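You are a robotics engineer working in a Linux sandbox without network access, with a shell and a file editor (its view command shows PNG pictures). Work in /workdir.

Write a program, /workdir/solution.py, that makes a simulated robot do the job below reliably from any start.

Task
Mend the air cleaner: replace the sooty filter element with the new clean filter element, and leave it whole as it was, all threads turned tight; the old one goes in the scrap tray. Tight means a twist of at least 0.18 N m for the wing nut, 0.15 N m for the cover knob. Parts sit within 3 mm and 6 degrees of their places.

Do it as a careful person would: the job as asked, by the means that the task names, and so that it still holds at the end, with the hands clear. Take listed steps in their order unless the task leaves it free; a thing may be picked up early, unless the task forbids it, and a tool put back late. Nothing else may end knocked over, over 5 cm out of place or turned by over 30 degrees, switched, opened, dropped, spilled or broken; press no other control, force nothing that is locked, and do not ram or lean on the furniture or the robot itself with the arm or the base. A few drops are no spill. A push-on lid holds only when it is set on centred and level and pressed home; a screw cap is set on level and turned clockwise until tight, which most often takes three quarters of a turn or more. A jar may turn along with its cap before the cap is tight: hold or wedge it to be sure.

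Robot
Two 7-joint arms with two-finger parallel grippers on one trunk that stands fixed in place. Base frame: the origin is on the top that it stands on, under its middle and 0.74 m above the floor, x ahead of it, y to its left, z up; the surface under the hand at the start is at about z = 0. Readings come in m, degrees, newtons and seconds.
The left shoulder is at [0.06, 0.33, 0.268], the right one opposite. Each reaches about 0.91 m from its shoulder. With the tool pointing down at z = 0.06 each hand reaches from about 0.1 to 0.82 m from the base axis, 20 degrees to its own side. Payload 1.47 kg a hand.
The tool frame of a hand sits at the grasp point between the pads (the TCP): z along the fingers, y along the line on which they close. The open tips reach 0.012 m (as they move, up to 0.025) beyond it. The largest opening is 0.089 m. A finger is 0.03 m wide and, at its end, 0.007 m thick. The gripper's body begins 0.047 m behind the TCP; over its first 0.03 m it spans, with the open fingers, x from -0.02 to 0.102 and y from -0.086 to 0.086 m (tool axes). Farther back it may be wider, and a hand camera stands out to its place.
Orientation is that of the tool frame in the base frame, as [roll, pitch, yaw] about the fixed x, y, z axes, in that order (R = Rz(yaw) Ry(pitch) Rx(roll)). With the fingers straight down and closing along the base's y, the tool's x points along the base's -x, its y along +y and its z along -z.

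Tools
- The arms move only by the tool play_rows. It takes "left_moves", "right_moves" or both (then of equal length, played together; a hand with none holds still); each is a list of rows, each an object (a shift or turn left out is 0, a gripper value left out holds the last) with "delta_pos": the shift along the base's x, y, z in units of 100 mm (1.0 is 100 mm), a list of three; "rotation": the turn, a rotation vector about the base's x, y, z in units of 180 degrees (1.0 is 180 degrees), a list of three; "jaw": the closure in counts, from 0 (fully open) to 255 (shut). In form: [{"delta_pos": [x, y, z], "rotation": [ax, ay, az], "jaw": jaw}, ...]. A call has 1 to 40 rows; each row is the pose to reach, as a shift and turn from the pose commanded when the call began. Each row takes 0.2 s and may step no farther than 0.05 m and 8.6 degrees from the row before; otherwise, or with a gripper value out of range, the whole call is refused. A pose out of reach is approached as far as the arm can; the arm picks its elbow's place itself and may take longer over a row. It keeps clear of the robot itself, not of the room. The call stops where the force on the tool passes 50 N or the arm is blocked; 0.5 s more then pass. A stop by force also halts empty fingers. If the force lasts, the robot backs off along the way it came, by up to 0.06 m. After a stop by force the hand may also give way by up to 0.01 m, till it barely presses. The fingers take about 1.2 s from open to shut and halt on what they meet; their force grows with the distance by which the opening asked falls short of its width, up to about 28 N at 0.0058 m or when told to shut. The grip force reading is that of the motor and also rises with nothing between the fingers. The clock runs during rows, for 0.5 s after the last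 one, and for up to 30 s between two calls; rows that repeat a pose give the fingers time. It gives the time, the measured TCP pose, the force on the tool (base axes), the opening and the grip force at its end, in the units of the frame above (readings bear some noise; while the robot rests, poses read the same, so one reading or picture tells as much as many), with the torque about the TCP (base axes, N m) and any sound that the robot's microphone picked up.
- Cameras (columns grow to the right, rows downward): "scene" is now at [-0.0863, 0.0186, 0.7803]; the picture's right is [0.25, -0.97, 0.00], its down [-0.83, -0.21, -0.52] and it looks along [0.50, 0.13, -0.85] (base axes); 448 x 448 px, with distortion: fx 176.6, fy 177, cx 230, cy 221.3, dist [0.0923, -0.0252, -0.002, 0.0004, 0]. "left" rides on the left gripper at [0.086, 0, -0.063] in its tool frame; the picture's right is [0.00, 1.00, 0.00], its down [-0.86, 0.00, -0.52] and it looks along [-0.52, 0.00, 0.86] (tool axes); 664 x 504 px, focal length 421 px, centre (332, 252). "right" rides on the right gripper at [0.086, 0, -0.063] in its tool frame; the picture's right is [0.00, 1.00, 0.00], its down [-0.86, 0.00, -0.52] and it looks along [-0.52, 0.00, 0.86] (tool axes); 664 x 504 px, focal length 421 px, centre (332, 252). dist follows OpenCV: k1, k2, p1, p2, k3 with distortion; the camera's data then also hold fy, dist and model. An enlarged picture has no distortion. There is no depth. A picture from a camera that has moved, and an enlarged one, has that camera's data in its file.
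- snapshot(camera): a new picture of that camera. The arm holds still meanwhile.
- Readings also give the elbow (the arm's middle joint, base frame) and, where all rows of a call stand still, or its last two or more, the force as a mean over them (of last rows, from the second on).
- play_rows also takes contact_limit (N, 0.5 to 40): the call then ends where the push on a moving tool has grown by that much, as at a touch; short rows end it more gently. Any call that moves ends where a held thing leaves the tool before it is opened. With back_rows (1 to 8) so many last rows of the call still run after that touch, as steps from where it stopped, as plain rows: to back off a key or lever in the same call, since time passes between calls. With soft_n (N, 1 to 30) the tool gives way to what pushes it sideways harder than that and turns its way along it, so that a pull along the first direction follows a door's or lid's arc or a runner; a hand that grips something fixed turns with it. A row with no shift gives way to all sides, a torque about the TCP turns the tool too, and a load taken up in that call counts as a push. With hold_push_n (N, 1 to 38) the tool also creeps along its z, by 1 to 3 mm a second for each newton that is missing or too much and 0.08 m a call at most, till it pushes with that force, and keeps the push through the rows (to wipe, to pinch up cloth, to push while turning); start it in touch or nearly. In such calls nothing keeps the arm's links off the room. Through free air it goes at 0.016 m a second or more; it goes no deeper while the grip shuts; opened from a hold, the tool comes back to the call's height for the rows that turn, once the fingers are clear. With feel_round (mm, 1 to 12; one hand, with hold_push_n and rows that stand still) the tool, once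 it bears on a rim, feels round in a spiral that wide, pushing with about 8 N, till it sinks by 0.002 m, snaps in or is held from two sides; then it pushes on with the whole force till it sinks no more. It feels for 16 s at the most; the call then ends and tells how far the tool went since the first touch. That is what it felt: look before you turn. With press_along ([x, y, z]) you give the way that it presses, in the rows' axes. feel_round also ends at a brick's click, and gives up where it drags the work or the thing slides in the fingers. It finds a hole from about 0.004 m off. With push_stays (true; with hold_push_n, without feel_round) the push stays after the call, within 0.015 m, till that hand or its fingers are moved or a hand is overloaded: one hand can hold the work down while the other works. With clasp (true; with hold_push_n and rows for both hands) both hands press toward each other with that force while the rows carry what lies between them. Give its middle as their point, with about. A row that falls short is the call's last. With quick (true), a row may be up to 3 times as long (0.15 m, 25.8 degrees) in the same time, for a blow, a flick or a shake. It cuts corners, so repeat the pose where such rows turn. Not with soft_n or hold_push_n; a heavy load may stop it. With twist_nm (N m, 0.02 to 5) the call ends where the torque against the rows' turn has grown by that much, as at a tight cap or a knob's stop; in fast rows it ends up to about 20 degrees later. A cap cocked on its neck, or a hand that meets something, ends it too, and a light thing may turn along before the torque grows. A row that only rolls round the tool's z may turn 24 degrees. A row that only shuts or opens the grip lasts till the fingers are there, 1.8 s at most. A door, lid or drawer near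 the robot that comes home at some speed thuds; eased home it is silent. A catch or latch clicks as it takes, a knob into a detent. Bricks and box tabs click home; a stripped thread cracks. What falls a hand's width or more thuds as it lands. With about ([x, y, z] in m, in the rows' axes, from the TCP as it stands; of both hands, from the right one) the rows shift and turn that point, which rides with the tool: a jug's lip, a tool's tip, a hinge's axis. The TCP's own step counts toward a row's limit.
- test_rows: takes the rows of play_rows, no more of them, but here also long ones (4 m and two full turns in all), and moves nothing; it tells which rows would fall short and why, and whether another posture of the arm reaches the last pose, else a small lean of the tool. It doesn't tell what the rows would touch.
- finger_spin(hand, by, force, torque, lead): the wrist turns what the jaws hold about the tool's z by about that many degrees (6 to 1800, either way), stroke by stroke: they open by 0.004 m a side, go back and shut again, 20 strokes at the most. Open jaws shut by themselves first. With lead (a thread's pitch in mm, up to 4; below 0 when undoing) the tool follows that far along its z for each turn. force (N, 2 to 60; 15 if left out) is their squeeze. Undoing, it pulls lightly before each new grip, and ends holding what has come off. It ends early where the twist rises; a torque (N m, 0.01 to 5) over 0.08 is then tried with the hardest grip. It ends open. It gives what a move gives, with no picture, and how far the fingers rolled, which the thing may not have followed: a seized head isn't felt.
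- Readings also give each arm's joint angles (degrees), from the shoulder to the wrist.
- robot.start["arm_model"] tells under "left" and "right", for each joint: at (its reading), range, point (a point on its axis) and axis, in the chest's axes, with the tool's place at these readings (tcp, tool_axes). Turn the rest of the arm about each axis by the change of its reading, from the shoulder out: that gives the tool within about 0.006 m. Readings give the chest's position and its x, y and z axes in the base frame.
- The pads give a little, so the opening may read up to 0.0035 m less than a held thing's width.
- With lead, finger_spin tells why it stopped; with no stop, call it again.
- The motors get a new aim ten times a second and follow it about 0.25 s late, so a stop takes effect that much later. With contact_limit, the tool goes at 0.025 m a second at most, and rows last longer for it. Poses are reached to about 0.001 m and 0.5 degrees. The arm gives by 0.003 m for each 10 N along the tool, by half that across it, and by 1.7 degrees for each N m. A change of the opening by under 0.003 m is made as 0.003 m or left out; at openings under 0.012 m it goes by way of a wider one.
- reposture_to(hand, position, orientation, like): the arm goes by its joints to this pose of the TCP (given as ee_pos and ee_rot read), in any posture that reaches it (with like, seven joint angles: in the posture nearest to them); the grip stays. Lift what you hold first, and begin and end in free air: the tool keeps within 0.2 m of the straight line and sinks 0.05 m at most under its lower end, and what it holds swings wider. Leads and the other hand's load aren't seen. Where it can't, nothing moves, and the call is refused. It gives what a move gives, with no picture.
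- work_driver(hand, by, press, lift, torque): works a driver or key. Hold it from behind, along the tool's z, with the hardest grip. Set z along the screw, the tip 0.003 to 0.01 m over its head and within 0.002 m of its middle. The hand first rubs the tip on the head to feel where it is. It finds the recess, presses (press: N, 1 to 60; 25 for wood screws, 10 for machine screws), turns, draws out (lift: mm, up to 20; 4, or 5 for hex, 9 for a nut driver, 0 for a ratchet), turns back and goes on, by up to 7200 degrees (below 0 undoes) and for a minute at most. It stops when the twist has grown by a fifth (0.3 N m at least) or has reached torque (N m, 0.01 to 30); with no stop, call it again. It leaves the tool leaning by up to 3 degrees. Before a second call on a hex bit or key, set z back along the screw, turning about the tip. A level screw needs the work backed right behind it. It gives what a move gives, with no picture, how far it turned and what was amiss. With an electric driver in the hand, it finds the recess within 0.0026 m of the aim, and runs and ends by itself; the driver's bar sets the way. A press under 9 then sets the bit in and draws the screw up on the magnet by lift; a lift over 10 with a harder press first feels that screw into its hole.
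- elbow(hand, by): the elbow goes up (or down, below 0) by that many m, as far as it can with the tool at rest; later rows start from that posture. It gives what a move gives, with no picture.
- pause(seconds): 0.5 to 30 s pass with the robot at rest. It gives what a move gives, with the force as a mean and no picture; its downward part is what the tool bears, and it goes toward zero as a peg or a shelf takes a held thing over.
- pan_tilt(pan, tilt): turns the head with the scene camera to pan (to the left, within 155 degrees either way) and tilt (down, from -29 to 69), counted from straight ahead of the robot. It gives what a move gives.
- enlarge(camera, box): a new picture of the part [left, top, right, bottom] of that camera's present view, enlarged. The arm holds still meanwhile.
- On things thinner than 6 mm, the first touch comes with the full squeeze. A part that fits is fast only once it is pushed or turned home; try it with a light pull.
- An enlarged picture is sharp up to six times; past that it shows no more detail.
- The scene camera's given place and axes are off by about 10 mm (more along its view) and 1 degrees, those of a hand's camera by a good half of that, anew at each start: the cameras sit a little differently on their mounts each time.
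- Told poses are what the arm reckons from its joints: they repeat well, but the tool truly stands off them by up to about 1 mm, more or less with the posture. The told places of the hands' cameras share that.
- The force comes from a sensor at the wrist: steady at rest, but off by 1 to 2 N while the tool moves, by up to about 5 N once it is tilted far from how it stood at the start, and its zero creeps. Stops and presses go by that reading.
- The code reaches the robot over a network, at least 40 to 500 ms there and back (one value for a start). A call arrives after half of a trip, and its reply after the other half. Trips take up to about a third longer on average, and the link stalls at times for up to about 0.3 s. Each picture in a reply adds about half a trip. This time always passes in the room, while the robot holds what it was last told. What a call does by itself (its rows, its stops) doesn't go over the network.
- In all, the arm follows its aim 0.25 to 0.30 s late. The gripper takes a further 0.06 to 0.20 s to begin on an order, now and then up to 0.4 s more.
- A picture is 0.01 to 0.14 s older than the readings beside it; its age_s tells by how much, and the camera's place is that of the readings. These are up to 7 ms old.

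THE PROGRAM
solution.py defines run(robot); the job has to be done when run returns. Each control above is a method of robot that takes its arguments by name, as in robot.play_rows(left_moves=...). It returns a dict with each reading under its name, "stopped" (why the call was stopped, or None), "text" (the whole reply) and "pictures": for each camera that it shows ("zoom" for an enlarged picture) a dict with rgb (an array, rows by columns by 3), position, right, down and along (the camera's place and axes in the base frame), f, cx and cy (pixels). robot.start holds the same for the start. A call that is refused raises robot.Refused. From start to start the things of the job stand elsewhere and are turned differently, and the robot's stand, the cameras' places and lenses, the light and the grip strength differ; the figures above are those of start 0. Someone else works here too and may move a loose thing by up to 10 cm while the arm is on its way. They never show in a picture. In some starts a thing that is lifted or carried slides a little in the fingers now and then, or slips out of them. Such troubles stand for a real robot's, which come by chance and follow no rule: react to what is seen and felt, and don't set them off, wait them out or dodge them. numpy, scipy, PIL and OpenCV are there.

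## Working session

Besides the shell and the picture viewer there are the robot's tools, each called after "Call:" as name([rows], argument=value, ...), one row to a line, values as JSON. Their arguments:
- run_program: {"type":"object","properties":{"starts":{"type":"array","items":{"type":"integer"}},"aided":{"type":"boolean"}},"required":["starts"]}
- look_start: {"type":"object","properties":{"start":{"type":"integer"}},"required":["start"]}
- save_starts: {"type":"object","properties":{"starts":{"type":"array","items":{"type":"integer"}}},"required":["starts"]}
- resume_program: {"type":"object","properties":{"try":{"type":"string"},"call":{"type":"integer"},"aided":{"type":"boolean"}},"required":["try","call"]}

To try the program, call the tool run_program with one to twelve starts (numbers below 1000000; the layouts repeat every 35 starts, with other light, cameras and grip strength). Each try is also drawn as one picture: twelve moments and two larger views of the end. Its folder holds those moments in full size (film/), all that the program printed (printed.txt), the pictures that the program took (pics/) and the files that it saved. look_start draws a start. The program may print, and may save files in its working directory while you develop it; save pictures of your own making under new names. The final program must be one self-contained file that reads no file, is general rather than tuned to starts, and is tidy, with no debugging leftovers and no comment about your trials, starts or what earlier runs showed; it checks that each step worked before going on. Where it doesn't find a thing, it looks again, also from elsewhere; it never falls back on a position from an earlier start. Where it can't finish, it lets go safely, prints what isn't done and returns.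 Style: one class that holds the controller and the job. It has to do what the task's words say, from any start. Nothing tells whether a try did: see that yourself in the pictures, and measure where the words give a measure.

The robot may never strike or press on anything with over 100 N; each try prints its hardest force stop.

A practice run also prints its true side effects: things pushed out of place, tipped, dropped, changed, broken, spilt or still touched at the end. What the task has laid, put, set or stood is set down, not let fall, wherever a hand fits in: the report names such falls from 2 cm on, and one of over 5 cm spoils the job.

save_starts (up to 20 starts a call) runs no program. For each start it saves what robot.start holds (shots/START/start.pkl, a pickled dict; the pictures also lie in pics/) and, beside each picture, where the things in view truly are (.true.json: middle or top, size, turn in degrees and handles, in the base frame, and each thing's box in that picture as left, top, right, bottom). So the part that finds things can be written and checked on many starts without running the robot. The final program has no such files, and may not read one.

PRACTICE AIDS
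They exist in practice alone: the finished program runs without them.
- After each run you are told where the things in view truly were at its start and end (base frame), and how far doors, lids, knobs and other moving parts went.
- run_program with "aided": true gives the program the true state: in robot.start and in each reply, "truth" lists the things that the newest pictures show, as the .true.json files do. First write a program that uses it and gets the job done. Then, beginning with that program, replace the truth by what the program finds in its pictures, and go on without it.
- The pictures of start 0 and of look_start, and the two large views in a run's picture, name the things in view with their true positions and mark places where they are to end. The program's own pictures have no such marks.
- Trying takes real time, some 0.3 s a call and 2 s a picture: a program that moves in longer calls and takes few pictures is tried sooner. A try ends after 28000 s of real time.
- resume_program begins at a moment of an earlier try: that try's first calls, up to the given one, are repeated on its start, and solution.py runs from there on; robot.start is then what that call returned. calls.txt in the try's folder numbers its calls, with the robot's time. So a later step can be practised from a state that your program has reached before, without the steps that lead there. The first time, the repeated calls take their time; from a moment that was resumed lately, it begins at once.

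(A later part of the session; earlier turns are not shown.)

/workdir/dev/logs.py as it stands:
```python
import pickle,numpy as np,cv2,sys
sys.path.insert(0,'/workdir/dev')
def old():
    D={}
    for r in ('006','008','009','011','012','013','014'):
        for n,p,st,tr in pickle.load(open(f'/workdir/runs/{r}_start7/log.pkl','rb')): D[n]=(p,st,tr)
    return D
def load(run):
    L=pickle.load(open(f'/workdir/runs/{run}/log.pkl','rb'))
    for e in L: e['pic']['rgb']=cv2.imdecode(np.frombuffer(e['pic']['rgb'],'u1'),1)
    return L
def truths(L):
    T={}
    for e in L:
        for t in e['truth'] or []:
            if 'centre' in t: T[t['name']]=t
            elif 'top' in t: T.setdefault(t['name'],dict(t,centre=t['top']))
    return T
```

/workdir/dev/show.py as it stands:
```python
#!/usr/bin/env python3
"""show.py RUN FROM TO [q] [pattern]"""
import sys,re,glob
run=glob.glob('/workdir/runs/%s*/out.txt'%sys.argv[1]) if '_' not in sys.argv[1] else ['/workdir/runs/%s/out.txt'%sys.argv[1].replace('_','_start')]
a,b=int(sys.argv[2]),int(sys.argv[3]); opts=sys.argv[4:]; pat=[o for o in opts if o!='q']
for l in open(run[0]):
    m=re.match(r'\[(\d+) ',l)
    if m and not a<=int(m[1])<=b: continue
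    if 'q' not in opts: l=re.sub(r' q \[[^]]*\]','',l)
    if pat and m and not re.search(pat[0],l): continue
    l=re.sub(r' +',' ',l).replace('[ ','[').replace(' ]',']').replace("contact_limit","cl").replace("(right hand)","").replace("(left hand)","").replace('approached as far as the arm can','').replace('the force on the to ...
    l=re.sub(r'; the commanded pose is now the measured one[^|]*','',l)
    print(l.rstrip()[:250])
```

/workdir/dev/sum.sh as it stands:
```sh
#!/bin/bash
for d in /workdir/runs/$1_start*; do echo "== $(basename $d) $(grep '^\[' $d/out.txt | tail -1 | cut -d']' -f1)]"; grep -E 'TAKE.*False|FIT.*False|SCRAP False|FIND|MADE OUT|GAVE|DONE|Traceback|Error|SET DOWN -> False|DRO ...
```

Call:
run_program(starts=[149,153,170,155,158,161,165,172,154,163,152,148], aided=true)

```text
start 149: the program ran to its end; ended at 1793 s after 610 calls; force stops 0; side effects: none; picture: runs/038_start149/film.png
truly, at the start (base frame, m): clean filter element middle [0.145, -0.162, 0.024], turned 173.0 degrees; filter cover middle [0.05, 0.13, 0.123], turned 90.0 degrees; cover knob middle [0.05, 0.13, 0.176], turned 90.0 degrees; scrap tray top [0.177, -0.016, 0.004], turned -40.0 degrees
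truly, at the end (base frame, m): filter cover middle [0.05, 0.13, 0.122], turned 90.0 degrees; cover knob middle [0.05, 0.13, 0.176], turned -82.0 degrees; sooty filter element middle [0.176, -0.016, 0.028], turned 140.0 degrees; scrap tray top [0.177, -0.016, 0.004], turned -40.0 degrees

start 153: the program did not end by itself; ended at 710 s after 268 calls; force stops 0; side effects: cleaner plate is still touched; picture: runs/038_start153/film.png
truly, at the start (base frame, m): clean filter element middle [0.177, 0.027, 0.024], turned -131.0 degrees; filter cover middle [0.05, 0.13, 0.123], turned 90.0 degrees; cover knob middle [0.05, 0.13, 0.176], turned 90.0 degrees; scrap tray top [0.004, -0.153, 0.004], turned 98.0 degrees
truly, at the end (base frame, m): clean filter element middle [0.177, 0.027, 0.024], turned -131.0 degrees; foam sleeve middle [0.05, 0.13, 0.103], turned 90.0 degrees; filter plate middle [0.049, 0.13, 0.22], turned 90.0 degrees; filter cover middle [-0.161, 0.489, 0.045], turned -90.0 degrees; wing nut middle [0.157, -0.241, 0.01], turned 179.0 degrees; cover knob middle [0.159, -0.14, 0.009], turned -164.0 degrees; sooty filter element middle [0.05, 0.13, 0.102], turned 90.0 degrees; scrap tray top [0.004, -0.153, 0.004], turned 98.0 degrees; air cleaner leaflet middle [-0.249, 0.162, 0.133], turned 96.0 degrees; scrap tray middle [0.004, -0.153, 0.013], turned 98.0 degrees

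start 170: the program ran to its end; ended at 1259 s after 569 calls; force stops 0; side effects: none; picture: runs/038_start170/film.png
truly, at the start (base frame, m): clean filter element middle [0.222, -0.123, 0.024], turned 75.0 degrees; filter cover middle [0.05, 0.13, 0.123], turned 90.0 degrees; cover knob middle [0.05, 0.13, 0.176], turned 90.0 degrees; scrap tray top [0.046, -0.161, 0.004], turned 96.0 degrees
truly, at the end (base frame, m): filter cover middle [0.05, 0.131, 0.123], turned 90.0 degrees; cover knob middle [0.05, 0.13, 0.176], turned 125.0 degrees; sooty filter element middle [0.046, -0.161, 0.028], turned 47.0 degrees; scrap tray top [0.046, -0.161, 0.004], turned 96.0 degrees

start 155: the program ran to its end; ended at 1748 s after 527 calls; force stops 0; side effects: none; picture: runs/038_start155/film.png
truly, at the start (base frame, m): clean filter element middle [0.182, -0.471, 0.024], turned 60.0 degrees; filter cover middle [0.05, -0.17, 0.123], turned 90.0 degrees; cover knob middle [0.05, -0.17, 0.176], turned 90.0 degrees; scrap tray top [0.025, -0.571, 0.004], turned 102.0 degrees
truly, at the end (base frame, m): clean filter element middle [0.182, -0.471, 0.024], turned 60.0 degrees; foam sleeve middle [0.191, -0.016, 0.021], turned 18.0 degrees; filter plate middle [-0.06, 0.18, 0.007], turned -135.0 degrees; filter cover middle [0.161, 0.06, 0.045], turned 45.0 degrees; wing nut middle [0.051, 0.12, 0.01], turned 134.0 degrees; cover knob middle [0.18, -0.08, 0.009], turned -90.0 degrees; sooty filter element middle [0.05, -0.17, 0.102], turned 90.0 degrees; scrap tray top [0.025, -0.571, 0.004], turned 102.0 degrees

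start 158: the program ran to its end; ended at 1393 s after 601 calls; force stops 0; side effects: none; picture: runs/038_start158/film.png
truly, at the start (base frame, m): clean filter element middle [0.197, -0.313, 0.024], turned -22.0 degrees; filter cover middle [0.05, -0.17, 0.123], turned 90.0 degrees; cover knob middle [0.05, -0.17, 0.176], turned 90.0 degrees; scrap tray top [0.032, -0.567, 0.004], turned 71.0 degrees
truly, at the end (base frame, m): clean filter element middle [0.05, -0.17, 0.102], turned 90.0 degrees; filter cover middle [0.05, -0.17, 0.123], turned 90.0 degrees; cover knob middle [0.05, -0.17, 0.176], turned -99.0 degrees; sooty filter element middle [0.032, -0.566, 0.028], turned -109.0 degrees; scrap tray top [0.032, -0.567, 0.004], turned 71.0 degrees

start 161: the program ran to its end; ended at 1849 s after 701 calls; force stops 0; side effects: none; picture: runs/038_start161/film.png
truly, at the start (base frame, m): clean filter element middle [0.197, -0.139, 0.024], turned 105.0 degrees; filter cover middle [0.05, -0.17, 0.123], turned 90.0 degrees; cover knob middle [0.05, -0.17, 0.176], turned 90.0 degrees; scrap tray top [0.206, -0.404, 0.004], turned 73.0 degrees; scrap tray middle [0.206, -0.404, 0.013], turned 73.0 degrees
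truly, at the end (base frame, m): filter cover middle [0.05, -0.17, 0.123], turned 90.0 degrees; cover knob middle [0.05, -0.17, 0.176], turned 143.0 degrees; sooty filter element middle [0.206, -0.407, 0.028], turned -82.0 degrees; scrap tray top [0.206, -0.404, 0.004], turned 73.0 degrees

start 165: the program ran to its end; ended at 2080 s after 763 calls; force stops 0; side effects: none; picture: runs/038_start165/film.png
truly, at the start (base frame, m): clean filter element middle [0.2, -0.281, 0.024], turned 75.0 degrees; filter cover middle [0.05, -0.17, 0.123], turned 90.0 degrees; cover knob middle [0.05, -0.17, 0.176], turned 90.0 degrees; scrap tray top [0.072, -0.523, 0.004], turned 92.0 degrees
truly, at the end (base frame, m): clean filter element middle [0.05, -0.171, 0.102], turned -90.0 degrees; filter plate middle [0.05, -0.169, 0.132], turned 90.0 degrees; filter cover middle [0.051, -0.17, 0.123], turned 90.0 degrees; wing nut middle [0.05, -0.17, 0.149], turned -97.0 degrees; cover knob middle [0.05, -0.17, 0.176], turned -121.0 degrees; sooty filter element middle [0.056, -0.542, 0.028], turned -88.0 degrees; scrap tray top [0.072, -0.523, 0.004], turned 92.0 degrees

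start 172: the program ran to its end; ended at 1197 s after 596 calls; force stops 0; side effects: none; picture: runs/038_start172/film.png
truly, at the start (base frame, m): filter cover middle [0.05, -0.17, 0.123], turned 90.0 degrees; cover knob middle [0.05, -0.17, 0.176], turned 90.0 degrees; scrap tray top [0.095, -0.574, 0.004], turned 101.0 degrees
truly, at the end (base frame, m): clean filter element middle [0.05, -0.17, 0.102], turned 90.0 degrees; filter cover middle [0.05, -0.169, 0.123], turned 90.0 degrees; cover knob middle [0.05, -0.17, 0.176], turned -124.0 degrees; sooty filter element middle [0.094, -0.574, 0.028], turned -79.0 degrees; scrap tray top [0.095, -0.574, 0.004], turned 101.0 degrees

start 154: the program ran to its end; ended at 1802 s after 592 calls; force stops 0; side effects: cleaner foam on the floor; picture: runs/038_start154/film.png
truly, at the start (base frame, m): clean filter element middle [0.229, 0.226, 0.024], turned 134.0 degrees; filter cover middle [0.085, 0.085, 0.123], turned -135.0 degrees; cover knob middle [0.085, 0.085, 0.176], turned -135.0 degrees; scrap tray top [0.42, 0.299, 0.004], turned -159.0 degrees; air cleaner leaflet middle [0.238, -0.101, 0.133], turned -125.0 degrees; scrap tray middle [0.42, 0.299, 0.013], turned -159.0 degrees
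truly, at the end (base frame, m): clean filter element middle [0.084, 0.085, 0.102], turned 45.0 degrees; filter cover middle [-0.24, -0.148, 0.045], turned -90.0 degrees; wing nut middle [-0.132, -0.171, 0.01], turned -136.0 degrees; cover knob middle [-0.009, 0.181, 0.009], turned -16.0 degrees; sooty filter element middle [0.418, 0.295, 0.028], turned -109.0 degrees; scrap tray top [0.42, 0.299, 0.004], turned -159.0 degrees

start 163: the program ran to its end; ended at 1890 s after 675 calls; force stops 0; side effects: none; picture: runs/038_start163/film.png
truly, at the start (base frame, m): clean filter element middle [0.2, -0.305, 0.024], turned -126.0 degrees; filter cover middle [0.1, -0.17, 0.123], turned 90.0 degrees; cover knob middle [0.1, -0.17, 0.176], turned 90.0 degrees; scrap tray top [0.203, -0.574, 0.004], turned 96.0 degrees; scrap tray middle [0.203, -0.574, 0.013], turned 96.0 degrees
truly, at the end (base frame, m): clean filter element middle [0.1, -0.17, 0.102], turned -90.0 degrees; foam sleeve middle [0.101, -0.17, 0.103], turned 90.0 degrees; filter cover middle [0.1, -0.169, 0.123], turned 90.0 degrees; wing nut middle [0.1, -0.17, 0.149], turned 132.0 degrees; cover knob middle [0.1, -0.17, 0.176], turned 149.0 degrees; sooty filter element middle [0.203, -0.574, 0.028], turned -84.0 degrees; scrap tray top [0.203, -0.574, 0.004], turned 96.0 degrees

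start 152: the program ran to its end; ended at 1641 s after 517 calls; force stops 0; side effects: none; picture: runs/038_start152/film.png
truly, at the start (base frame, m): clean filter element middle [0.197, -0.324, 0.024], turned 79.0 degrees; filter cover middle [0.1, -0.12, 0.123], turned 90.0 degrees; cover knob middle [0.1, -0.12, 0.176], turned 90.0 degrees; scrap tray top [0.06, -0.519, 0.004], turned 111.0 degrees
truly, at the end (base frame, m): clean filter element middle [0.111, -0.12, 0.171], turned -89.0 degrees; foam sleeve middle [-0.07, 0.161, 0.021], turned 0.0 degrees; filter cover middle [0.11, 0.141, 0.045], turned 135.0 degrees; wing nut middle [0.23, -0.06, 0.01], turned 134.0 degrees; cover knob middle [0.189, 0.031, 0.009], turned 135.0 degrees; sooty filter element middle [0.062, -0.524, 0.028], turned -69.0 degrees; scrap tray top [0.061, -0.52, 0.004], turned 111.0 degrees

start 148: the program ran to its end; ended at 1635 s after 595 calls; force stops 0; side effects: none; picture: runs/038_start148/film.png
truly, at the start (base frame, m): clean filter element middle [0.241, 0.204, 0.024], turned 78.0 degrees; filter cover middle [0.1, 0.18, 0.123], turned 90.0 degrees; cover knob middle [0.1, 0.18, 0.176], turned 90.0 degrees; scrap tray top [0.193, -0.094, 0.004], turned -127.0 degrees; scrap tray middle [0.193, -0.094, 0.013], turned -127.0 degrees
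truly, at the end (base frame, m): filter cover middle [0.1, 0.18, 0.123], turned 90.0 degrees; cover knob middle [0.1, 0.18, 0.176], turned -127.0 degrees; sooty filter element middle [0.19, -0.097, 0.028], turned -126.0 degrees; scrap tray top [0.193, -0.094, 0.004], turned -127.0 degrees
```

```bash
cd /workdir; dev/sum.sh 038; for s in 153 155 154 152; do echo == $s; tail -n 8 runs/038_start$s/out.txt | cut -c1-300; cat runs/038_start$s/printed.txt | tail -5; done; cat /tmp/mockall/[ab].txt | cut -c1-260
```

```text
== 038_start148 [595 1635 2935]
396 FIT sleeve False;591 FIT knob True;DONE;

== 038_start149 [610 1792 3024]
496 TAKE left cover False;502 FIND cover;514 ~tilt 0 merit 0.83 TRUE [-0.098, -0.268, 0.045] tilt 0;605 FIT knob True;DONE;

== 038_start152 [517 1641 2727]
360 FIT new element False;367 FIND new element;374 ~tilt 0 merit 0.33 TRUE [0.111, -0.12, 0.171] tilt 45;385 ~tilt 13 merit 0.29 TRUE [0.111, -0.12, 0.171] tilt 45;396 ~tilt 0 merit 0.00 TRUE [0.111, -0.12, 0.171] tilt 45;453 ~tilt 0 merit 0.00 TRUE [0.111, -0.12, 0.171] tilt 45;484 ~tilt 0 merit 0.00 TRUE [0.111, -0.12, 0.171] tilt 45;513 ~tilt 108 merit 0.29 TRUE [0.111, -0.12, 0.171] tilt 45;GAVE UP the new element is not to be found;

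== 038_start153 [268 710 1322]

== 038_start154 [592 1802 2830]
364 FIND sleeve;375 ~tilt 0 merit 0.00 None;390 ~tilt 0 merit 0.00 None;416 ~tilt 0 merit 0.00 None;448 ~tilt 90 merit 0.36 TRUE [-0.573, 0.068, -0.719] tilt 0;476 ~tilt 69 merit 0.72 None;476 FIND sleeve;488 ~tilt 0 merit 0.00 None;503 ~tilt 0 merit 0.00 None;530 ~tilt 0 merit 0.00 None;559 ~tilt 90 merit 0.41 TRUE [-0.573, 0.068, -0.719] tilt 0;559 DRAG sleeve;GAVE UP the sleeve lies where no hand can get at it;

== 038_start155 [527 1748 2817]
283 FIND plate;295 ~tilt 0 merit 0.90 TRUE [-0.061, 0.182, 0.007] tilt 0;341 FIND sleeve;352 ~tilt 0 merit 0.98 TRUE [0.19, -0.014, 0.021] tilt 0;352 FIND sleeve;363 ~tilt 0 merit 0.97 TRUE [0.19, -0.014, 0.021] tilt 0;363 DRAG sleeve;371 FIND sleeve;383 ~tilt 0 merit 0.96 TRUE [0.141, -0.031, 0.021] tilt 0;383 DRAG sleeve;391 FIND sleeve;403 ~tilt 0 merit 0.97 TRUE [0.19, -0.014, 0.021] tilt 0;403 DRAG sleeve;411 FIND sleeve;423 ~tilt 0 merit 0.97 TRUE [0.142, -0.032, 0.021] tilt 0;423 DRAG sleeve;431 FIND sleeve;443 ~tilt 0 merit 0.98 TRUE [0.191, -0.015, 0.021] tilt 0;443 DRAG sleeve;451 FIND sleeve;463 ~tilt 0 merit 0.97 TRUE [0.141, -0.032, 0.021] tilt 0;463 DRAG sleeve;471 FIND sleeve;483 ~tilt 0 merit 0.97 TRUE [0.191, -0.015, 0.021] tilt 0;483 DRAG sleeve;491 FIND sleeve;503 ~tilt 0 merit 0.97 TRUE [0.142, -0.033, 0.021] tilt 0;503 DRAG sleeve;511 FIND sleeve;523 ~tilt 0 merit 0.98 TRUE [0.191, -0.016, 0.021] tilt 0;GAVE UP the sleeve could not be taken;

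== 038_start158 [601 1392 2507]
598 FIT knob True;DONE;

== 038_start161 [700 1849 3072]
305 FIND sleeve;317 ~tilt 90 merit 0.89 TRUE [-0.072, -0.611, 0.028] tilt 90;338 FIND sleeve;349 ~tilt 0 merit 0.96 TRUE [0.074, -0.593, 0.021] tilt 0;421 TAKE right sleeve False;424 FIND sleeve;435 ~tilt 0 merit 0.96 TRUE [0.058, -0.527, 0.021] tilt 0;457 FIND sleeve;471 ~tilt 0 merit 0.97 TRUE [0.056, -0.527, 0.021] tilt 0;496 FIT sleeve False;696 FIT knob True;DONE;

== 038_start163 [675 1890 3160]
319 TAKE right new element False;357 FIND new element;368 ~tilt 0 merit 0.80 TRUE [0.222, -0.234, 0.024] tilt 0;467 FIND sleeve;474 ~tilt 0 merit 0.95 TRUE [0.1, -0.169, 0.103] tilt 0;671 FIT knob True;DONE;

== 038_start165 [763 2080 3385]
338 TAKE left new element False;452 FIND sleeve;463 ~tilt 0 merit 0.97 TRUE [-0.095, -0.564, 0.021] tilt 0;474 TAKE right sleeve False;478 FIND sleeve;490 ~tilt 0 merit 0.97 TRUE [-0.157, -0.559, 0.021] tilt 0;670 FIT knob False;688 FIT knob False;759 FIT knob True;DONE;

== 038_start170 [569 1259 2250]
565 FIT knob True;DONE;

== 038_start172 [596 1197 2217]
592 FIT knob True;DONE;

== 153
[263 698 1306] measure plate shift [-0.3 -0.4 -0.3  0.1 -0.2  1. ] merit 0.74 err [ 1.1 -0.2 -0.3  0.3]  0.9s
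[263 698 1306] LINE UP left plate (array([ 0.051,  0.13 ,  0.156,  0.317,  0.   , -0.   ]), 'span 0.0240 price 0.0 after 0')
[264 701 1309]    play l 1  [0.051  0.1303 0.2421 0.2   ] w 0.0399 0.1 F [ 0.3 -0.5 -0.4] Tz 0.0 q [ 55 -67  25 157  23  88  65] 
[265 702 1311]    play l 1  [0.0512 0.1305 0.2149 0.2   ] w 0.0399 0.0 F [ 0.3 -0.5  0. ] Tz 0.0 q [ 56 -68  27 161  25  85  65] 
[266 706 1314]    play l 12 {'contact_limit': 6} [0.0513 0.1304 0.156  0.2   ] w 0.0399 0.1 F [ 0.4 -0.5 -0.1] Tz -0.02 q [ 59 -67  33 170  31  76  65] 
[267 708 1317]    play l 1  [0.0513 0.1305 0.1561 0.3   ] w 0.024 26.7 F [ 0.2 -0.3  0. ] Tz -0.02 q [ 59 -67  33 170  31  76  65] 
[268 710 1322]    play l 9  [0.0509 0.1304 0.2431 0.3   ] w 0.024 26.8 F [ 0.3 -0.5 -0.5] Tz 0.0 q [ 54 -67  25 156  23  89  64] 
[268 710 1322] TAKE left plate True
== 155
[523 1721 2793] MADE OUT sleeve [ 0.1906 -0.0158  0.021 ] yaw 18 tilt 0 merit 0.98 TRUE [0.191, -0.016, 0.021] yaw 18.0 tilt 0
[523 1721 2793] FOUND sleeve  [ 0.191 -0.016  0.    17.74   0.     0.   ]
GAVE UP the sleeve could not be taken
Not finished: the sleeve could not be taken. Not put in place: old element, new element, sleeve, plate, nut, cover, knob.
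[524 1740 2808]    play r 6  [ 0.192   0.0117  0.3699 90.2   ] w 0.0748 0.0 F [-0.5 -0.1  0.9] Tz -0.02 q [ 77 -21  -6 115  -2  86 -19] 
[525 1741 2809]    play r 2  [ 0.192   0.0122  0.3702 90.2   ] w 0.0748 0.1 F [-0.6  0.3  0.8] Tz -0.02 q [ 77 -21  -6 114  -2  87 -19] 
[526 1745 2813]    repo r 0  [ 0.4635 -0.228   0.3343 32.5   ] w 0.0748 0.1 F [0.  0.4 1.2] Tz -0.01 q [-35  -2  54 100  -9  95 -14] 
[527 1748 2817]    repo r 0  [  0.3399  -0.6397   0.46   -25.1   ] w 0.0748 0.1 F [-0.4  0.3  1. ] Tz -0.02 q [-145   20  117   84  -19  104   -7] 
== 154
[588 1786 2808]    play l 1  [  0.0849   0.0843   0.2394 -14.9   ] w 0.0 21.1 F [-0.4  0.4 -0.1] Tz -0.02 q [ -13 -101   42  145   53  125    0] 
[588 1786 2814] approach left 48 -> None 6.2s
GAVE UP the sleeve lies where no hand can get at it
Not finished: the sleeve lies where no hand can get at it. Not put in place: sleeve, plate, nut, cover, knob.
[589 1795 2822]    play l 4  [  0.0852   0.0846   0.3692 -14.9   ] w 0.0 21.4 F [-0.4  0.2 -0.2] Tz -0.02 q [-20 -82  31 123  41 129   0] 
[590 1797 2824]    play l 2  [  0.0853   0.0846   0.3692 -14.9   ] w 0.0 21.6 F [-0.2  0.1 -0.2] Tz -0.02 q [-20 -82  31 123  41 129   0] 
[591 1800 2827]    repo l 0  [ 0.3654  0.2948  0.3284 18.5   ] w 0.0 21.5 F [-0.4 -0.2 -0.5] Tz -0.05 q [-83 -29  75 104  11 116  -2] 
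[592 1802 2830]    repo l 0  [ 0.3397  0.6408  0.4597 25.1   ] w 0.0 21.3 F [-0.2  0.3 -0.1] Tz -0.03 q [-145   21  117   85  -19  104   -6] 
== 152
[513 1611 2704] measure new element shift [ 0.   0.   0.1  0.  -0.1 -0.1] merit 0.28 err [-426.4  662.8  -86.5  -37.1] tilt 45 1.1s
[513 1611 2704] MADE OUT new element [-0.3153  0.5428  0.0459] yaw -126 tilt 108 merit 0.29 TRUE [0.111, -0.12, 0.171] yaw -89.0 tilt 45
GAVE UP the new element is not to be found
Not finished: the new element is not to be found. Not put in place: new element, sleeve, plate, nut, cover, knob.
[514 1634 2719]    play l 6  [ -0.2404   0.5061   0.3694 -90.1   ] w 0.0887 0.1 F [ 0.6 -1.  -1.3] Tz -0.02 q [-123  -27  -20  118   -9   88  129] 
[515 1636 2721]    play l 2  [ -0.2403   0.5066   0.3701 -90.1   ] w 0.0887 0.1 F [ 0.3 -1.  -0.9] Tz -0.02 q [-123  -26  -20  117   -9   88  129] 
[516 1638 2724]    repo l 0  [  0.0303   0.7363   0.3423 163.    ] w 0.0887 0.0 F [ 0.1 -0.7 -1.1] Tz -0.05 q [-136   -4   49  101  -13   96   78] 
[517 1641 2727]    repo l 0  [ 0.3399  0.6393  0.46   60.    ] w 0.0887 0.1 F [ 0.  -1.1 -1.1] Tz -0.02 q [-145   21  117   85  -19  104   29] 
0 cpu 30 t 407 rep 10 halved 4 carried 7.6 exposed 0.00 cal r [(-180, 0.32), (30, 0.4), (150, 0.24)] cal r [(30, 0.24), (-150, 0.24)] r:kno r:cov r:nut r:pla r:sle r:old r:new r:sle r:pla r:nut r:cov r:kno
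2 cpu 49 t 431 rep 13 halved 5 carried 8.1 exposed 0.00 cal r [(-180, 0.32), (30, 0.4), (150, 0.24)] cal r [(30, 0.24), (-150, 0.24)] r:kno r:cov r:nut r:pla r:sle r:old (gap 9) r:new r:sle r:pla r:nut r:cov r:kno
4 cpu 103 t 487 rep 20 halved 9 carried 8.2 exposed 0.00 cal r [(180, 0.4), (60, 0.4), (-30, 0.24)] cal r [(45, 0.24), (-135, 0.24)] r:kno r:cov r:nut r:pla r:sle cal l [(-30, 0.4), (-150, 0.32), (90, 0.24)] cal l [(-90, 0.24), (90, 0.24)] l:new r:old r:new r:
1 cpu 57 t 450 rep 10 halved 4 carried 9.2 exposed 0.00 cal l [(0, 0.32), (-150, 0.4), (-90, 0.24)] cal l [(-150, 0.24), (30, 0.24)] l:kno l:cov l:nut l:pla l:sle l:new/-20 l:old l:new l:sle l:pla l:nut l:cov l:kno
3 cpu 53 t 415 rep 11 halved 4 carried 7.9 exposed 0.00 cal r [(180, 0.32), (30, 0.4), (-90, 0.24)] cal r [(-75, 0.24), (105, 0.24)] r:kno r:cov r:nut r:pla r:sle r:old r:new r:sle r:pla r:nut r:cov r:kno
5 cpu 342 t 449 rep 13 halved 6 carried 9.9 exposed 0.00 cal l [(-60, 0.32), (180, 0.4), (-30, 0.24)] cal l [(-105, 0.24), (75, 0.24)] l:kno l:cov l:nut l:pla l:sle (gap 8) l:new/-20 l:old l:new l:sle l:pla (gap 10) l:nut l:cov l:kno
7 cpu 96 t 400 rep 3 halved 1 carried 6.7 exposed 0.00 cal r [(-30, 0.32), (180, 0.32), (90, 0.24)] cal r [(30, 0.24), (-150, 0.24)] r:kno r:cov r:nut r:pla r:sle r:old r:new r:sle r:pla r:nut r:cov r:kno
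9 cpu 160 t 448 rep 25 halved 10 carried 10.0 exposed 0.00 cal l [(-30, 0.32), (-150, 0.4), (90, 0.32)] cal l [(105, 0.24), (-75, 0.24)] l:kno l:cov l:nut l:pla l:sle l:old l:new l:sle l:pla l:nut l:cov l:kno
11 cpu 46 t 449 rep 11 halved 5 carried 8.9 exposed 0.00 cal l [(0, 0.32), (180, 0.32), (-90, 0.24)] cal l [(-165, 0.24), (15, 0.24)] l:kno l:cov l:nut l:pla l:sle l:new/40 l:old l:new l:sle l:pla l:nut l:cov l:kno
13 cpu 64 t 438 rep 22 halved 10 carried 10.9 exposed 0.00 cal l [(-30, 0.32), (-150, 0.4), (90, 0.32)] cal l [(165, 0.24), (-15, 0.24)] l:kno l:cov l:nut l:pla l:sle l:old l:new l:sle l:pla l:nut l:cov l:kno
15 cpu 81 t 488 rep 18 halved 7 carried 10.6 exposed 0.08 cal r [(180, 0.32), (0, 0.4), (90, 0.24)] cal r [(60, 0.24), (-120, 0.24)] r:kno r:cov r:nut r:pla (gap 7) r:sle r:new/40 r:old r:new r:sle r:pla r:nut r:cov r:kno
17 cpu 113 t 464 rep 22 halved 9 carried 9.4 exposed 0.00 cal l [(0, 0.32), (-150, 0.4), (150, 0.32)] (gap 7) cal l [(150, 0.24), (-30, 0.24)] l:kno l:cov l:nut l:pla l:sle l:old l:new l:sle l:pla l:nut l:cov l:kno
19 cpu 51 t 407 rep 7 halved 3 carried 7.5 exposed 0.00 cal r [(-60, 0.4), (60, 0.32), (180, 0.24)] cal r [(0, 0.24), (180, 0.24)] r:kno r:cov r:nut r:pla r:sle r:old r:new r:sle r:pla r:nut r:cov r:kno
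21 cpu 69 t 447 rep 18 halved 8 carried 9.2 exposed 0.00 cal r [(180, 0.32), (0, 0.4), (90, 0.24)] cal r [(60, 0.24), (-120, 0.24)] r:kno r:cov r:nut r:pla r:sle r:old r:new (gap 8) r:sle r:pla r:nut r:cov r:kno
23 cpu 63 t 462 rep 14 halved 6 carried 9.5 exposed 0.00 cal r [(180, 0.4), (60, 0.4), (-30, 0.24)] cal r [(45, 0.24), (-135, 0.24)] (gap 5) r:kno r:cov r:nut r:pla (gap 11) r:sle r:new/20 r:old r:new r:sle (gap 11) r:pla r:nut r:cov r:kno
25 cpu 139 t 576 rep 32 halved 12 carried 13.1 exposed 0.38 cal r [(180, 0.32), (0, 0.4), (90, 0.24)] cal r [(60, 0.24), (-120, 0.24)] r:kno r:cov r:nut r:pla (gap 6) r:sle cal l [(-30, 0.32), (-150, 0.4), (90, 0.32)] (gap 4) cal l [(60, 0.24), (-120, 0.24)] (
27 cpu 45 t 400 rep 6 halved 2 carried 7.6 exposed 0.00 cal r [(150, 0.32), (30, 0.32), (-90, 0.24)] cal r [(-75, 0.24), (105, 0.24)] r:kno r:cov r:nut r:pla r:sle r:old r:new r:sle r:pla r:nut r:cov r:kno
29 cpu 168 t 441 rep 20 halved 8 carried 9.4 exposed 0.00 cal l [(0, 0.32), (-150, 0.4), (-90, 0.24)] (gap 8) cal l [(-120, 0.24), (60, 0.24)] l:kno l:cov l:nut l:pla l:sle l:old l:new (gap 12) l:sle l:pla l:nut l:cov l:kno
31 cpu 52 t 411 rep 11 halved 5 carried 8.1 exposed 0.00 cal r [(-30, 0.4), (-150, 0.4), (90, 0.24)] cal r [(45, 0.24), (-135, 0.24)] r:kno r:cov r:nut r:pla r:sle r:old r:new r:sle r:pla r:nut r:cov r:kno
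33 cpu 32 t 377 rep 4 halved 0 carried 7.1 exposed 0.00 cal r [(150, 0.32), (30, 0.32), (-90, 0.24)] cal r [(-90, 0.24), (90, 0.24)] r:kno r:cov r:nut r:pla r:sle r:old r:new r:sle r:pla r:nut r:cov r:kno
```

```bash
cd /workdir; ps aux | grep plan.py | head; tail -3 /tmp/mockall/a.txt | cut -c1-400; ls runs/038_start153; tail -3 runs/038_start153/calls.txt; cat runs/038_start153/printed.txt; free -m
```

```text
agent     6041  0.0  0.0   4320  2636 ?        S    06:59   0:00 grep plan.py
0 cpu 30 t 407 rep 10 halved 4 carried 7.6 exposed 0.00 cal r [(-180, 0.32), (30, 0.4), (150, 0.24)] cal r [(30, 0.24), (-150, 0.24)] r:kno r:cov r:nut r:pla r:sle r:old r:new r:sle r:pla r:nut r:cov r:kno
2 cpu 49 t 431 rep 13 halved 5 carried 8.1 exposed 0.00 cal r [(-180, 0.32), (30, 0.4), (150, 0.24)] cal r [(30, 0.24), (-150, 0.24)] r:kno r:cov r:nut r:pla r:sle r:old (gap 9) r:new r:sle r:pla r:nut r:cov r:kno
4 cpu 103 t 487 rep 20 halved 9 carried 8.2 exposed 0.00 cal r [(180, 0.4), (60, 0.4), (-30, 0.24)] cal r [(45, 0.24), (-135, 0.24)] r:kno r:cov r:nut r:pla r:sle cal l [(-30, 0.4), (-150, 0.32), (90, 0.24)] cal l [(-90, 0.24), (90, 0.24)] l:new r:old r:new r:sle r:pla r:nut r:cov r:kno
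calls.txt
film
film.png
log.pkl
out.txt
pics
printed.txt
solution.py
266 705.8 s play_rows
267 707.5 s play_rows
268 710.4 s play_rows
               total        used        free      shared  buff/cache   available
Mem:            3984         361        3332          13         521        3623
Swap:              0           0           0
```

```bash
cd /workdir; dmesg 2>/dev/null | tail -5; cat /sys/fs/cgroup/memory.events 2>/dev/null; python3 dev/show.py 038_152 340 368 | cut -c1-300
```

```text
[340 996 1761] play r 1 [0.0657 -0.5339 0.0747 -69.5] w 0.0583 0.1 F [-0.5 -0.4 -0.6] Tz -0.04
[341 998 1764] play r 5 [0.0655 -0.533 0.135 -69.5] w 0.0583 0.1 F [-0.5 -0.5 -0.5] Tz -0.05
[342 999 1765] play r 1 [0.0656 -0.5335 0.1549 -69.5] w 0.0583 0.1 F [-0.6 -0.1 -0.6] Tz -0.04
[342 999 1765] SET DOWN -> True
[344 1001 1768] look 37 right [0.0656 -0.5337 0.1549 -69.5 13.1 0.2]
[344 1001 1769] measure tray shift [-1.1 -0.1 -1.1 0.1 0. 0.] merit 0.76 err [0.5 -2.7 -1.1 -0.2] 0.5s
[344 1001 1769] measure old element shift [2.5 0.1 -0.7 -0. 0. 0.] merit 0.85 err [0.1 0. -0.7 -0.3] 0.5s
[344 1001 1769] SCRAP True
[345 1006 1775] play r 10 [0.2408 -0.5297 0.155 -135.4] w 0.0583 0.1 F [-0.4 -0.1 -0.6] Tz -0.03
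[346 1007 1776] play r 1 [0.2398 -0.5293 0.1361 -135.4] w 0.0583 0.1 F [-0.1 -0.1 -0.3] Tz -0.02
[346 1007 1776] approach right 2 -> 1 6.7s
[347 1008 1777] play r 1 [0.2398 -0.5293 0.1364 -135.4] w 0.0583 0.1 F [-0.5 -0.2 -0.5] Tz -0.02
[349 1010 1781] look 38 right [0.2398 -0.5293 0.1363 -135.4 0.3 -0.3]
[349 1010 1783] measure new element shift [-0.5 -0. -0.6 -0.1 0. 0.] merit 0.80 err [-0.4 0.4 -0.6 0.4] 1.7s
[349 1010 1783] LINE UP right new element (array([0.241, -0.53 , 0.056, -135.598, 0. , 0.]), 'span 0.0400 price 0.0 after 0')
[350 1013 1785] play r 1 [0.2415 -0.53 0.1364 -135.4] w 0.0583 0.0 F [-0.4 -0.1 -0.5] Tz -0.02
[351 1014 1787] play r 1 [0.2406 -0.53 0.1009 -135.9] w 0.0583 0.0 F [-0.5 -0.1 -0.6] Tz -0.02
[352 1017 1790] play r 9 {'cl': 6} [0.2411 -0.5301 0.0554 -135.8] w 0.0583 0.0 F [-0.2 -0.4 -0.5] Tz -0.02
[353 1020 1792] play r 1 [0.2411 -0.5302 0.0556 -135.8] w 0.04 26.2 F [-0.2 -0.6 -0.4] Tz -0.02
[354 1022 1797] play r 8 [0.2409 -0.5299 0.1358 -135.8] w 0.04 26.5 F [-0.3 -0.3 -1.2] Tz -0.03
[354 1022 1797] TAKE right new element True
[355 1022 1804] test every row is in reach
[356 1027 1808] play r 4 [0.2544 -0.5266 0.2906 -118.2] w 0.04 26.2 F [-0.5 -0.3 -0.8] Tz -0.02
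[357 1034 1821] play r 28 [0.1191 -0.0111 0.2674 98.2] w 0.0389 26.7 F [-0.5 -0.4 -1.2] Tz -0.02
[358 1036 1824] play r 3 [0.1013 -0.1204 0.268 89.9] w 0.0389 26.6 F [-0.2 -0.1 -1.] Tz -0.03
[358 1036 1824] approach right 2 -> 1 26.8s
[360 1038 1828] look 39 right [0.1013 -0.1204 0.268 89.9 -0.4 -0.]
[360 1038 1834] measure new element shift [-0.2 -1.3 -12.4 0.1 1.6 -0.] merit 0.47 err [3.6 -1.2 2.6 -1.] tilt 8 6.4s
[360 1038 1834] FIT new element False
[361 1038 1851] test every row is in reach
[364 1054 1856] SLIPPED in play_rows
[365 1056 1858] play r 1 [0.1013 -0.1205 0.2712 89.9] w 0.056 0.0 F [-0.3 -0.5 -0.5] Tz -0.02
[366 1058 1860] play r 5 [0.1014 -0.1208 0.3314 89.9] w 0.056 0.1 F [-0.4 -0.2 -0.6] Tz -0.03
[367 1059 1862] play r 1 [0.1013 -0.1205 0.3313 89.9] w 0.056 0.0 F [-0.4 -0.1 -0.8] Tz -0.03
[367 1059 1862] FIND new element
[368 1062 1866] play r 2 [0.1006 -0.0896 0.3309 89.9] w 0.056 0.0 F [-0.1 -0.5 -0.7] Tz -0.03
GAVE UP the new element is not to be found
Not finished: the new element is not to be found. Not put in place: new element, sleeve, plate, nut, cover, knob.
```

```bash
cd /workdir; python3 dev/show.py 038_154 335 366 q | cut -c1-300
```

```text
[335 976 1671] look 33 right [0.0837 0.0846 0.2324 44.9 -0.1 0.3]
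[335 976 1672] measure cleaner shift [0.1 -0. -0. -0. 0.1 0.] merit 0.83 err [325.6 232.6 -0. -45.2] 1.2s
[335 976 1673] measure cleaner shift [0.1 -0.3 -0. 0. 0. 0.] merit 0.83 err [325.5 232.7 -0. -45.1] 0.5s
[335 976 1674] measure new element shift [-0.8 0.6 -0. 0.1 0.5 0.2] merit 0.79 err [0.7 -0.3 -0. -0.] 0.9s
[335 976 1674] FIT new element True
[336 992 1696] play r 4 [0.0841 0.0845 0.3702 44.9] w 0.0583 0.0 F [-0.1 0.5 -0.3] Tz 0.02 q [64 -13 20 106 4 85 38]
[337 994 1698] play r 2 [0.084 0.0848 0.3696 44.9] w 0.0583 0.0 F [-0.5 0.5 -0.9] Tz 0.03 q [64 -12 20 106 4 86 38]
[338 998 1702] repo r 0 [0.2007 -0.0206 0.4401 59.9] w 0.0583 0.1 F [-0.5 0.4 -0.6] Tz 0.01 q [62 -22 3 104 1 99 5]
[339 998 1711] test every row is in reach
[340 1005 1713] play r 5 [0.2256 0.0214 0.3044 23.2] w 0.0583 0.1 F [-0.1 0.2 -0.5] Tz 0.03 q [55 -18 9 122 3 75 39]
[341 1011 1719] play r 27 [-0.3106 -0.1908 0.306 -124.] w 0.0583 0.0 F [-0.2 0.5 -0.8] Tz 0.02 q [122 -19 32 120 10 76 -86]
[342 1014 1722] play r 7 [-0.3797 -0.1599 0.1286 179.9] w 0.0583 0.1 F [-0.2 0.1 -0.4] Tz 0.04 q [121 10 38 125 -8 48 -15]
[342 1014 1722] approach right 2 -> 0 47.5s
[343 1015 1724] play r 1 [-0.3802 -0.1601 0.1288 -180.] w 0.0752 0.1 F [-0.1 0.3 -0.2] Tz 0.03 q [121 10 38 125 -8 48 -15]
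[345 1017 1727] look 34 right [-0.3802 -0.1601 0.1288 180. 0. -0.1]
[345 1017 1730] measure sleeve shift [0.1 0.4 0.7 0.1 0. 0.] merit 0.95 err [-0.4 -0.1 0.7 0.1] 2.5s
[345 1017 1730] LINE UP right sleeve (array([-0.38 , -0.16 , 0.049, -179.882, 0. , -0.]), 'span 0.0560 price 0.0 after 0')
[346 1022 1734] play r 1 [-0.3802 -0.1601 0.1288 -180.] w 0.0752 0.0 F [-0.1 0.4 -0.2] Tz 0.03 q [121 10 38 125 -8 48 -15]
[347 1023 1735] play r 1 [-0.3808 -0.1604 0.0941 -179.9] w 0.0752 0.0 F [-0.1 0.7 -0.7] Tz 0.04 q [122 14 37 126 -13 43 -12]
[348 1026 1738] play r 9 {'cl': 6} [-0.3802 -0.1599 0.0487 -180.] w 0.0752 0.1 F [-0.1 0.6 -0.6] Tz 0.03 q [125 21 34 127 -20 37 -7]
[349 1029 1742] play r 1 [-0.3805 -0.1597 0.0494 -180.] w 0.0517 1.7 F [-0.3 0.7 0.] Tz 0.03 q [124 21 34 127 -20 37 -7]
[350 1032 1748] play r 9 [-0.381 -0.1602 0.1296 -180.] w 0.0517 1.4 F [0.1 0.3 -0.8] Tz 0.03 q [119 10 41 125 -9 48 -14]
[350 1032 1748] TAKE right sleeve True
[351 1039 1764] play r 7 [-0.3806 -0.1598 0.3941 -180.] w 0.0517 1.7 F [-0.5 0.1 -0.7] Tz 0.03 q [114 0 45 89 0 90 -21]
[352 1042 1769] play r 2 [-0.3617 -0.1734 0.4596 -178.4] w 0.0517 1.8 F [-0.3 0.3 -0.5] Tz 0.03 q [114 0 46 78 0 102 -22]
[353 1048 1781] play r 25 [0.3797 -0.3957 0.4668 -12.6] w 0.0517 1.9 F [-0.6 0.7 -0.1] Tz 0.02 q [86 -53 -41 95 -39 123 47]
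[354 1050 1785] play r 1 [0.3796 -0.3994 0.46 -9.9] w 0.0517 1.8 F [0.2 -0.1 -0.4] Tz 0.03 q [86 -54 -41 96 -39 122 44]
[355 1052 1788] repo r 0 [0.38 -0.3999 0.4597 -9.8] w 0.0517 1.6 F [0.2 0.4 -0.4] Tz 0.03 q [81 -51 -42 97 -37 120 41]
[356 1052 1795] test every row is in reach
[357 1057 1800] play r 6 [0.227 -0.2506 0.4365 -44.2] w 0.0517 1.7 F [0. 0.1 -0.8] Tz 0.03 q [62 -53 -14 120 -12 112 94]
[358 1062 1808] play r 19 [0.0157 0.1169 0.3947 39.8] w 0.0517 0.8 F [-0.1 0.3 -0.2] Tz 0.03 q [72 -5 22 94 2 90 54]
[361 1066 1814] SLIPPED in play_rows
[362 1068 1816] play r 1 [0.0553 0.0985 0.3182 42.7] w 0.072 0.1 F [-0.6 0.1 -0.5] Tz 0.02 q [70 -10 19 113 4 77 45]
[363 1070 1818] play r 5 [0.0548 0.0978 0.3779 42.7] w 0.072 0.1 F [0.1 0.5 -0.5] Tz 0.04 q [69 -10 19 102 3 87 45]
[364 1072 1820] play r 1 [0.0548 0.0978 0.3779 42.7] w 0.072 0.0 F [0.1 0.3 -0.6] Tz 0.03 q [69 -10 19 102 3 87 45]
[364 1072 1820] FIND sleeve
[365 1077 1826] play r 10 [0.0397 0.1242 0.3784 120.] w 0.072 0.1 F [-0.3 0. -0.4] Tz 0.02 q [72 -4 19 96 1 88 -28]
[366 1079 1828] play r 3 [0.0402 0.1248 0.2603 119.9] w 0.072 0.1 F [-0.2 1. -0.6] Tz 0.05 q [72 -4 20 116 1 68 -29]
[366 1079 1828] approach right 48 -> 16 8.0s
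GAVE UP the sleeve lies where no hand can get at it
Not finished: the sleeve lies where no hand can get at it. Not put in place: sleeve, plate, nut, cover, knob.
```

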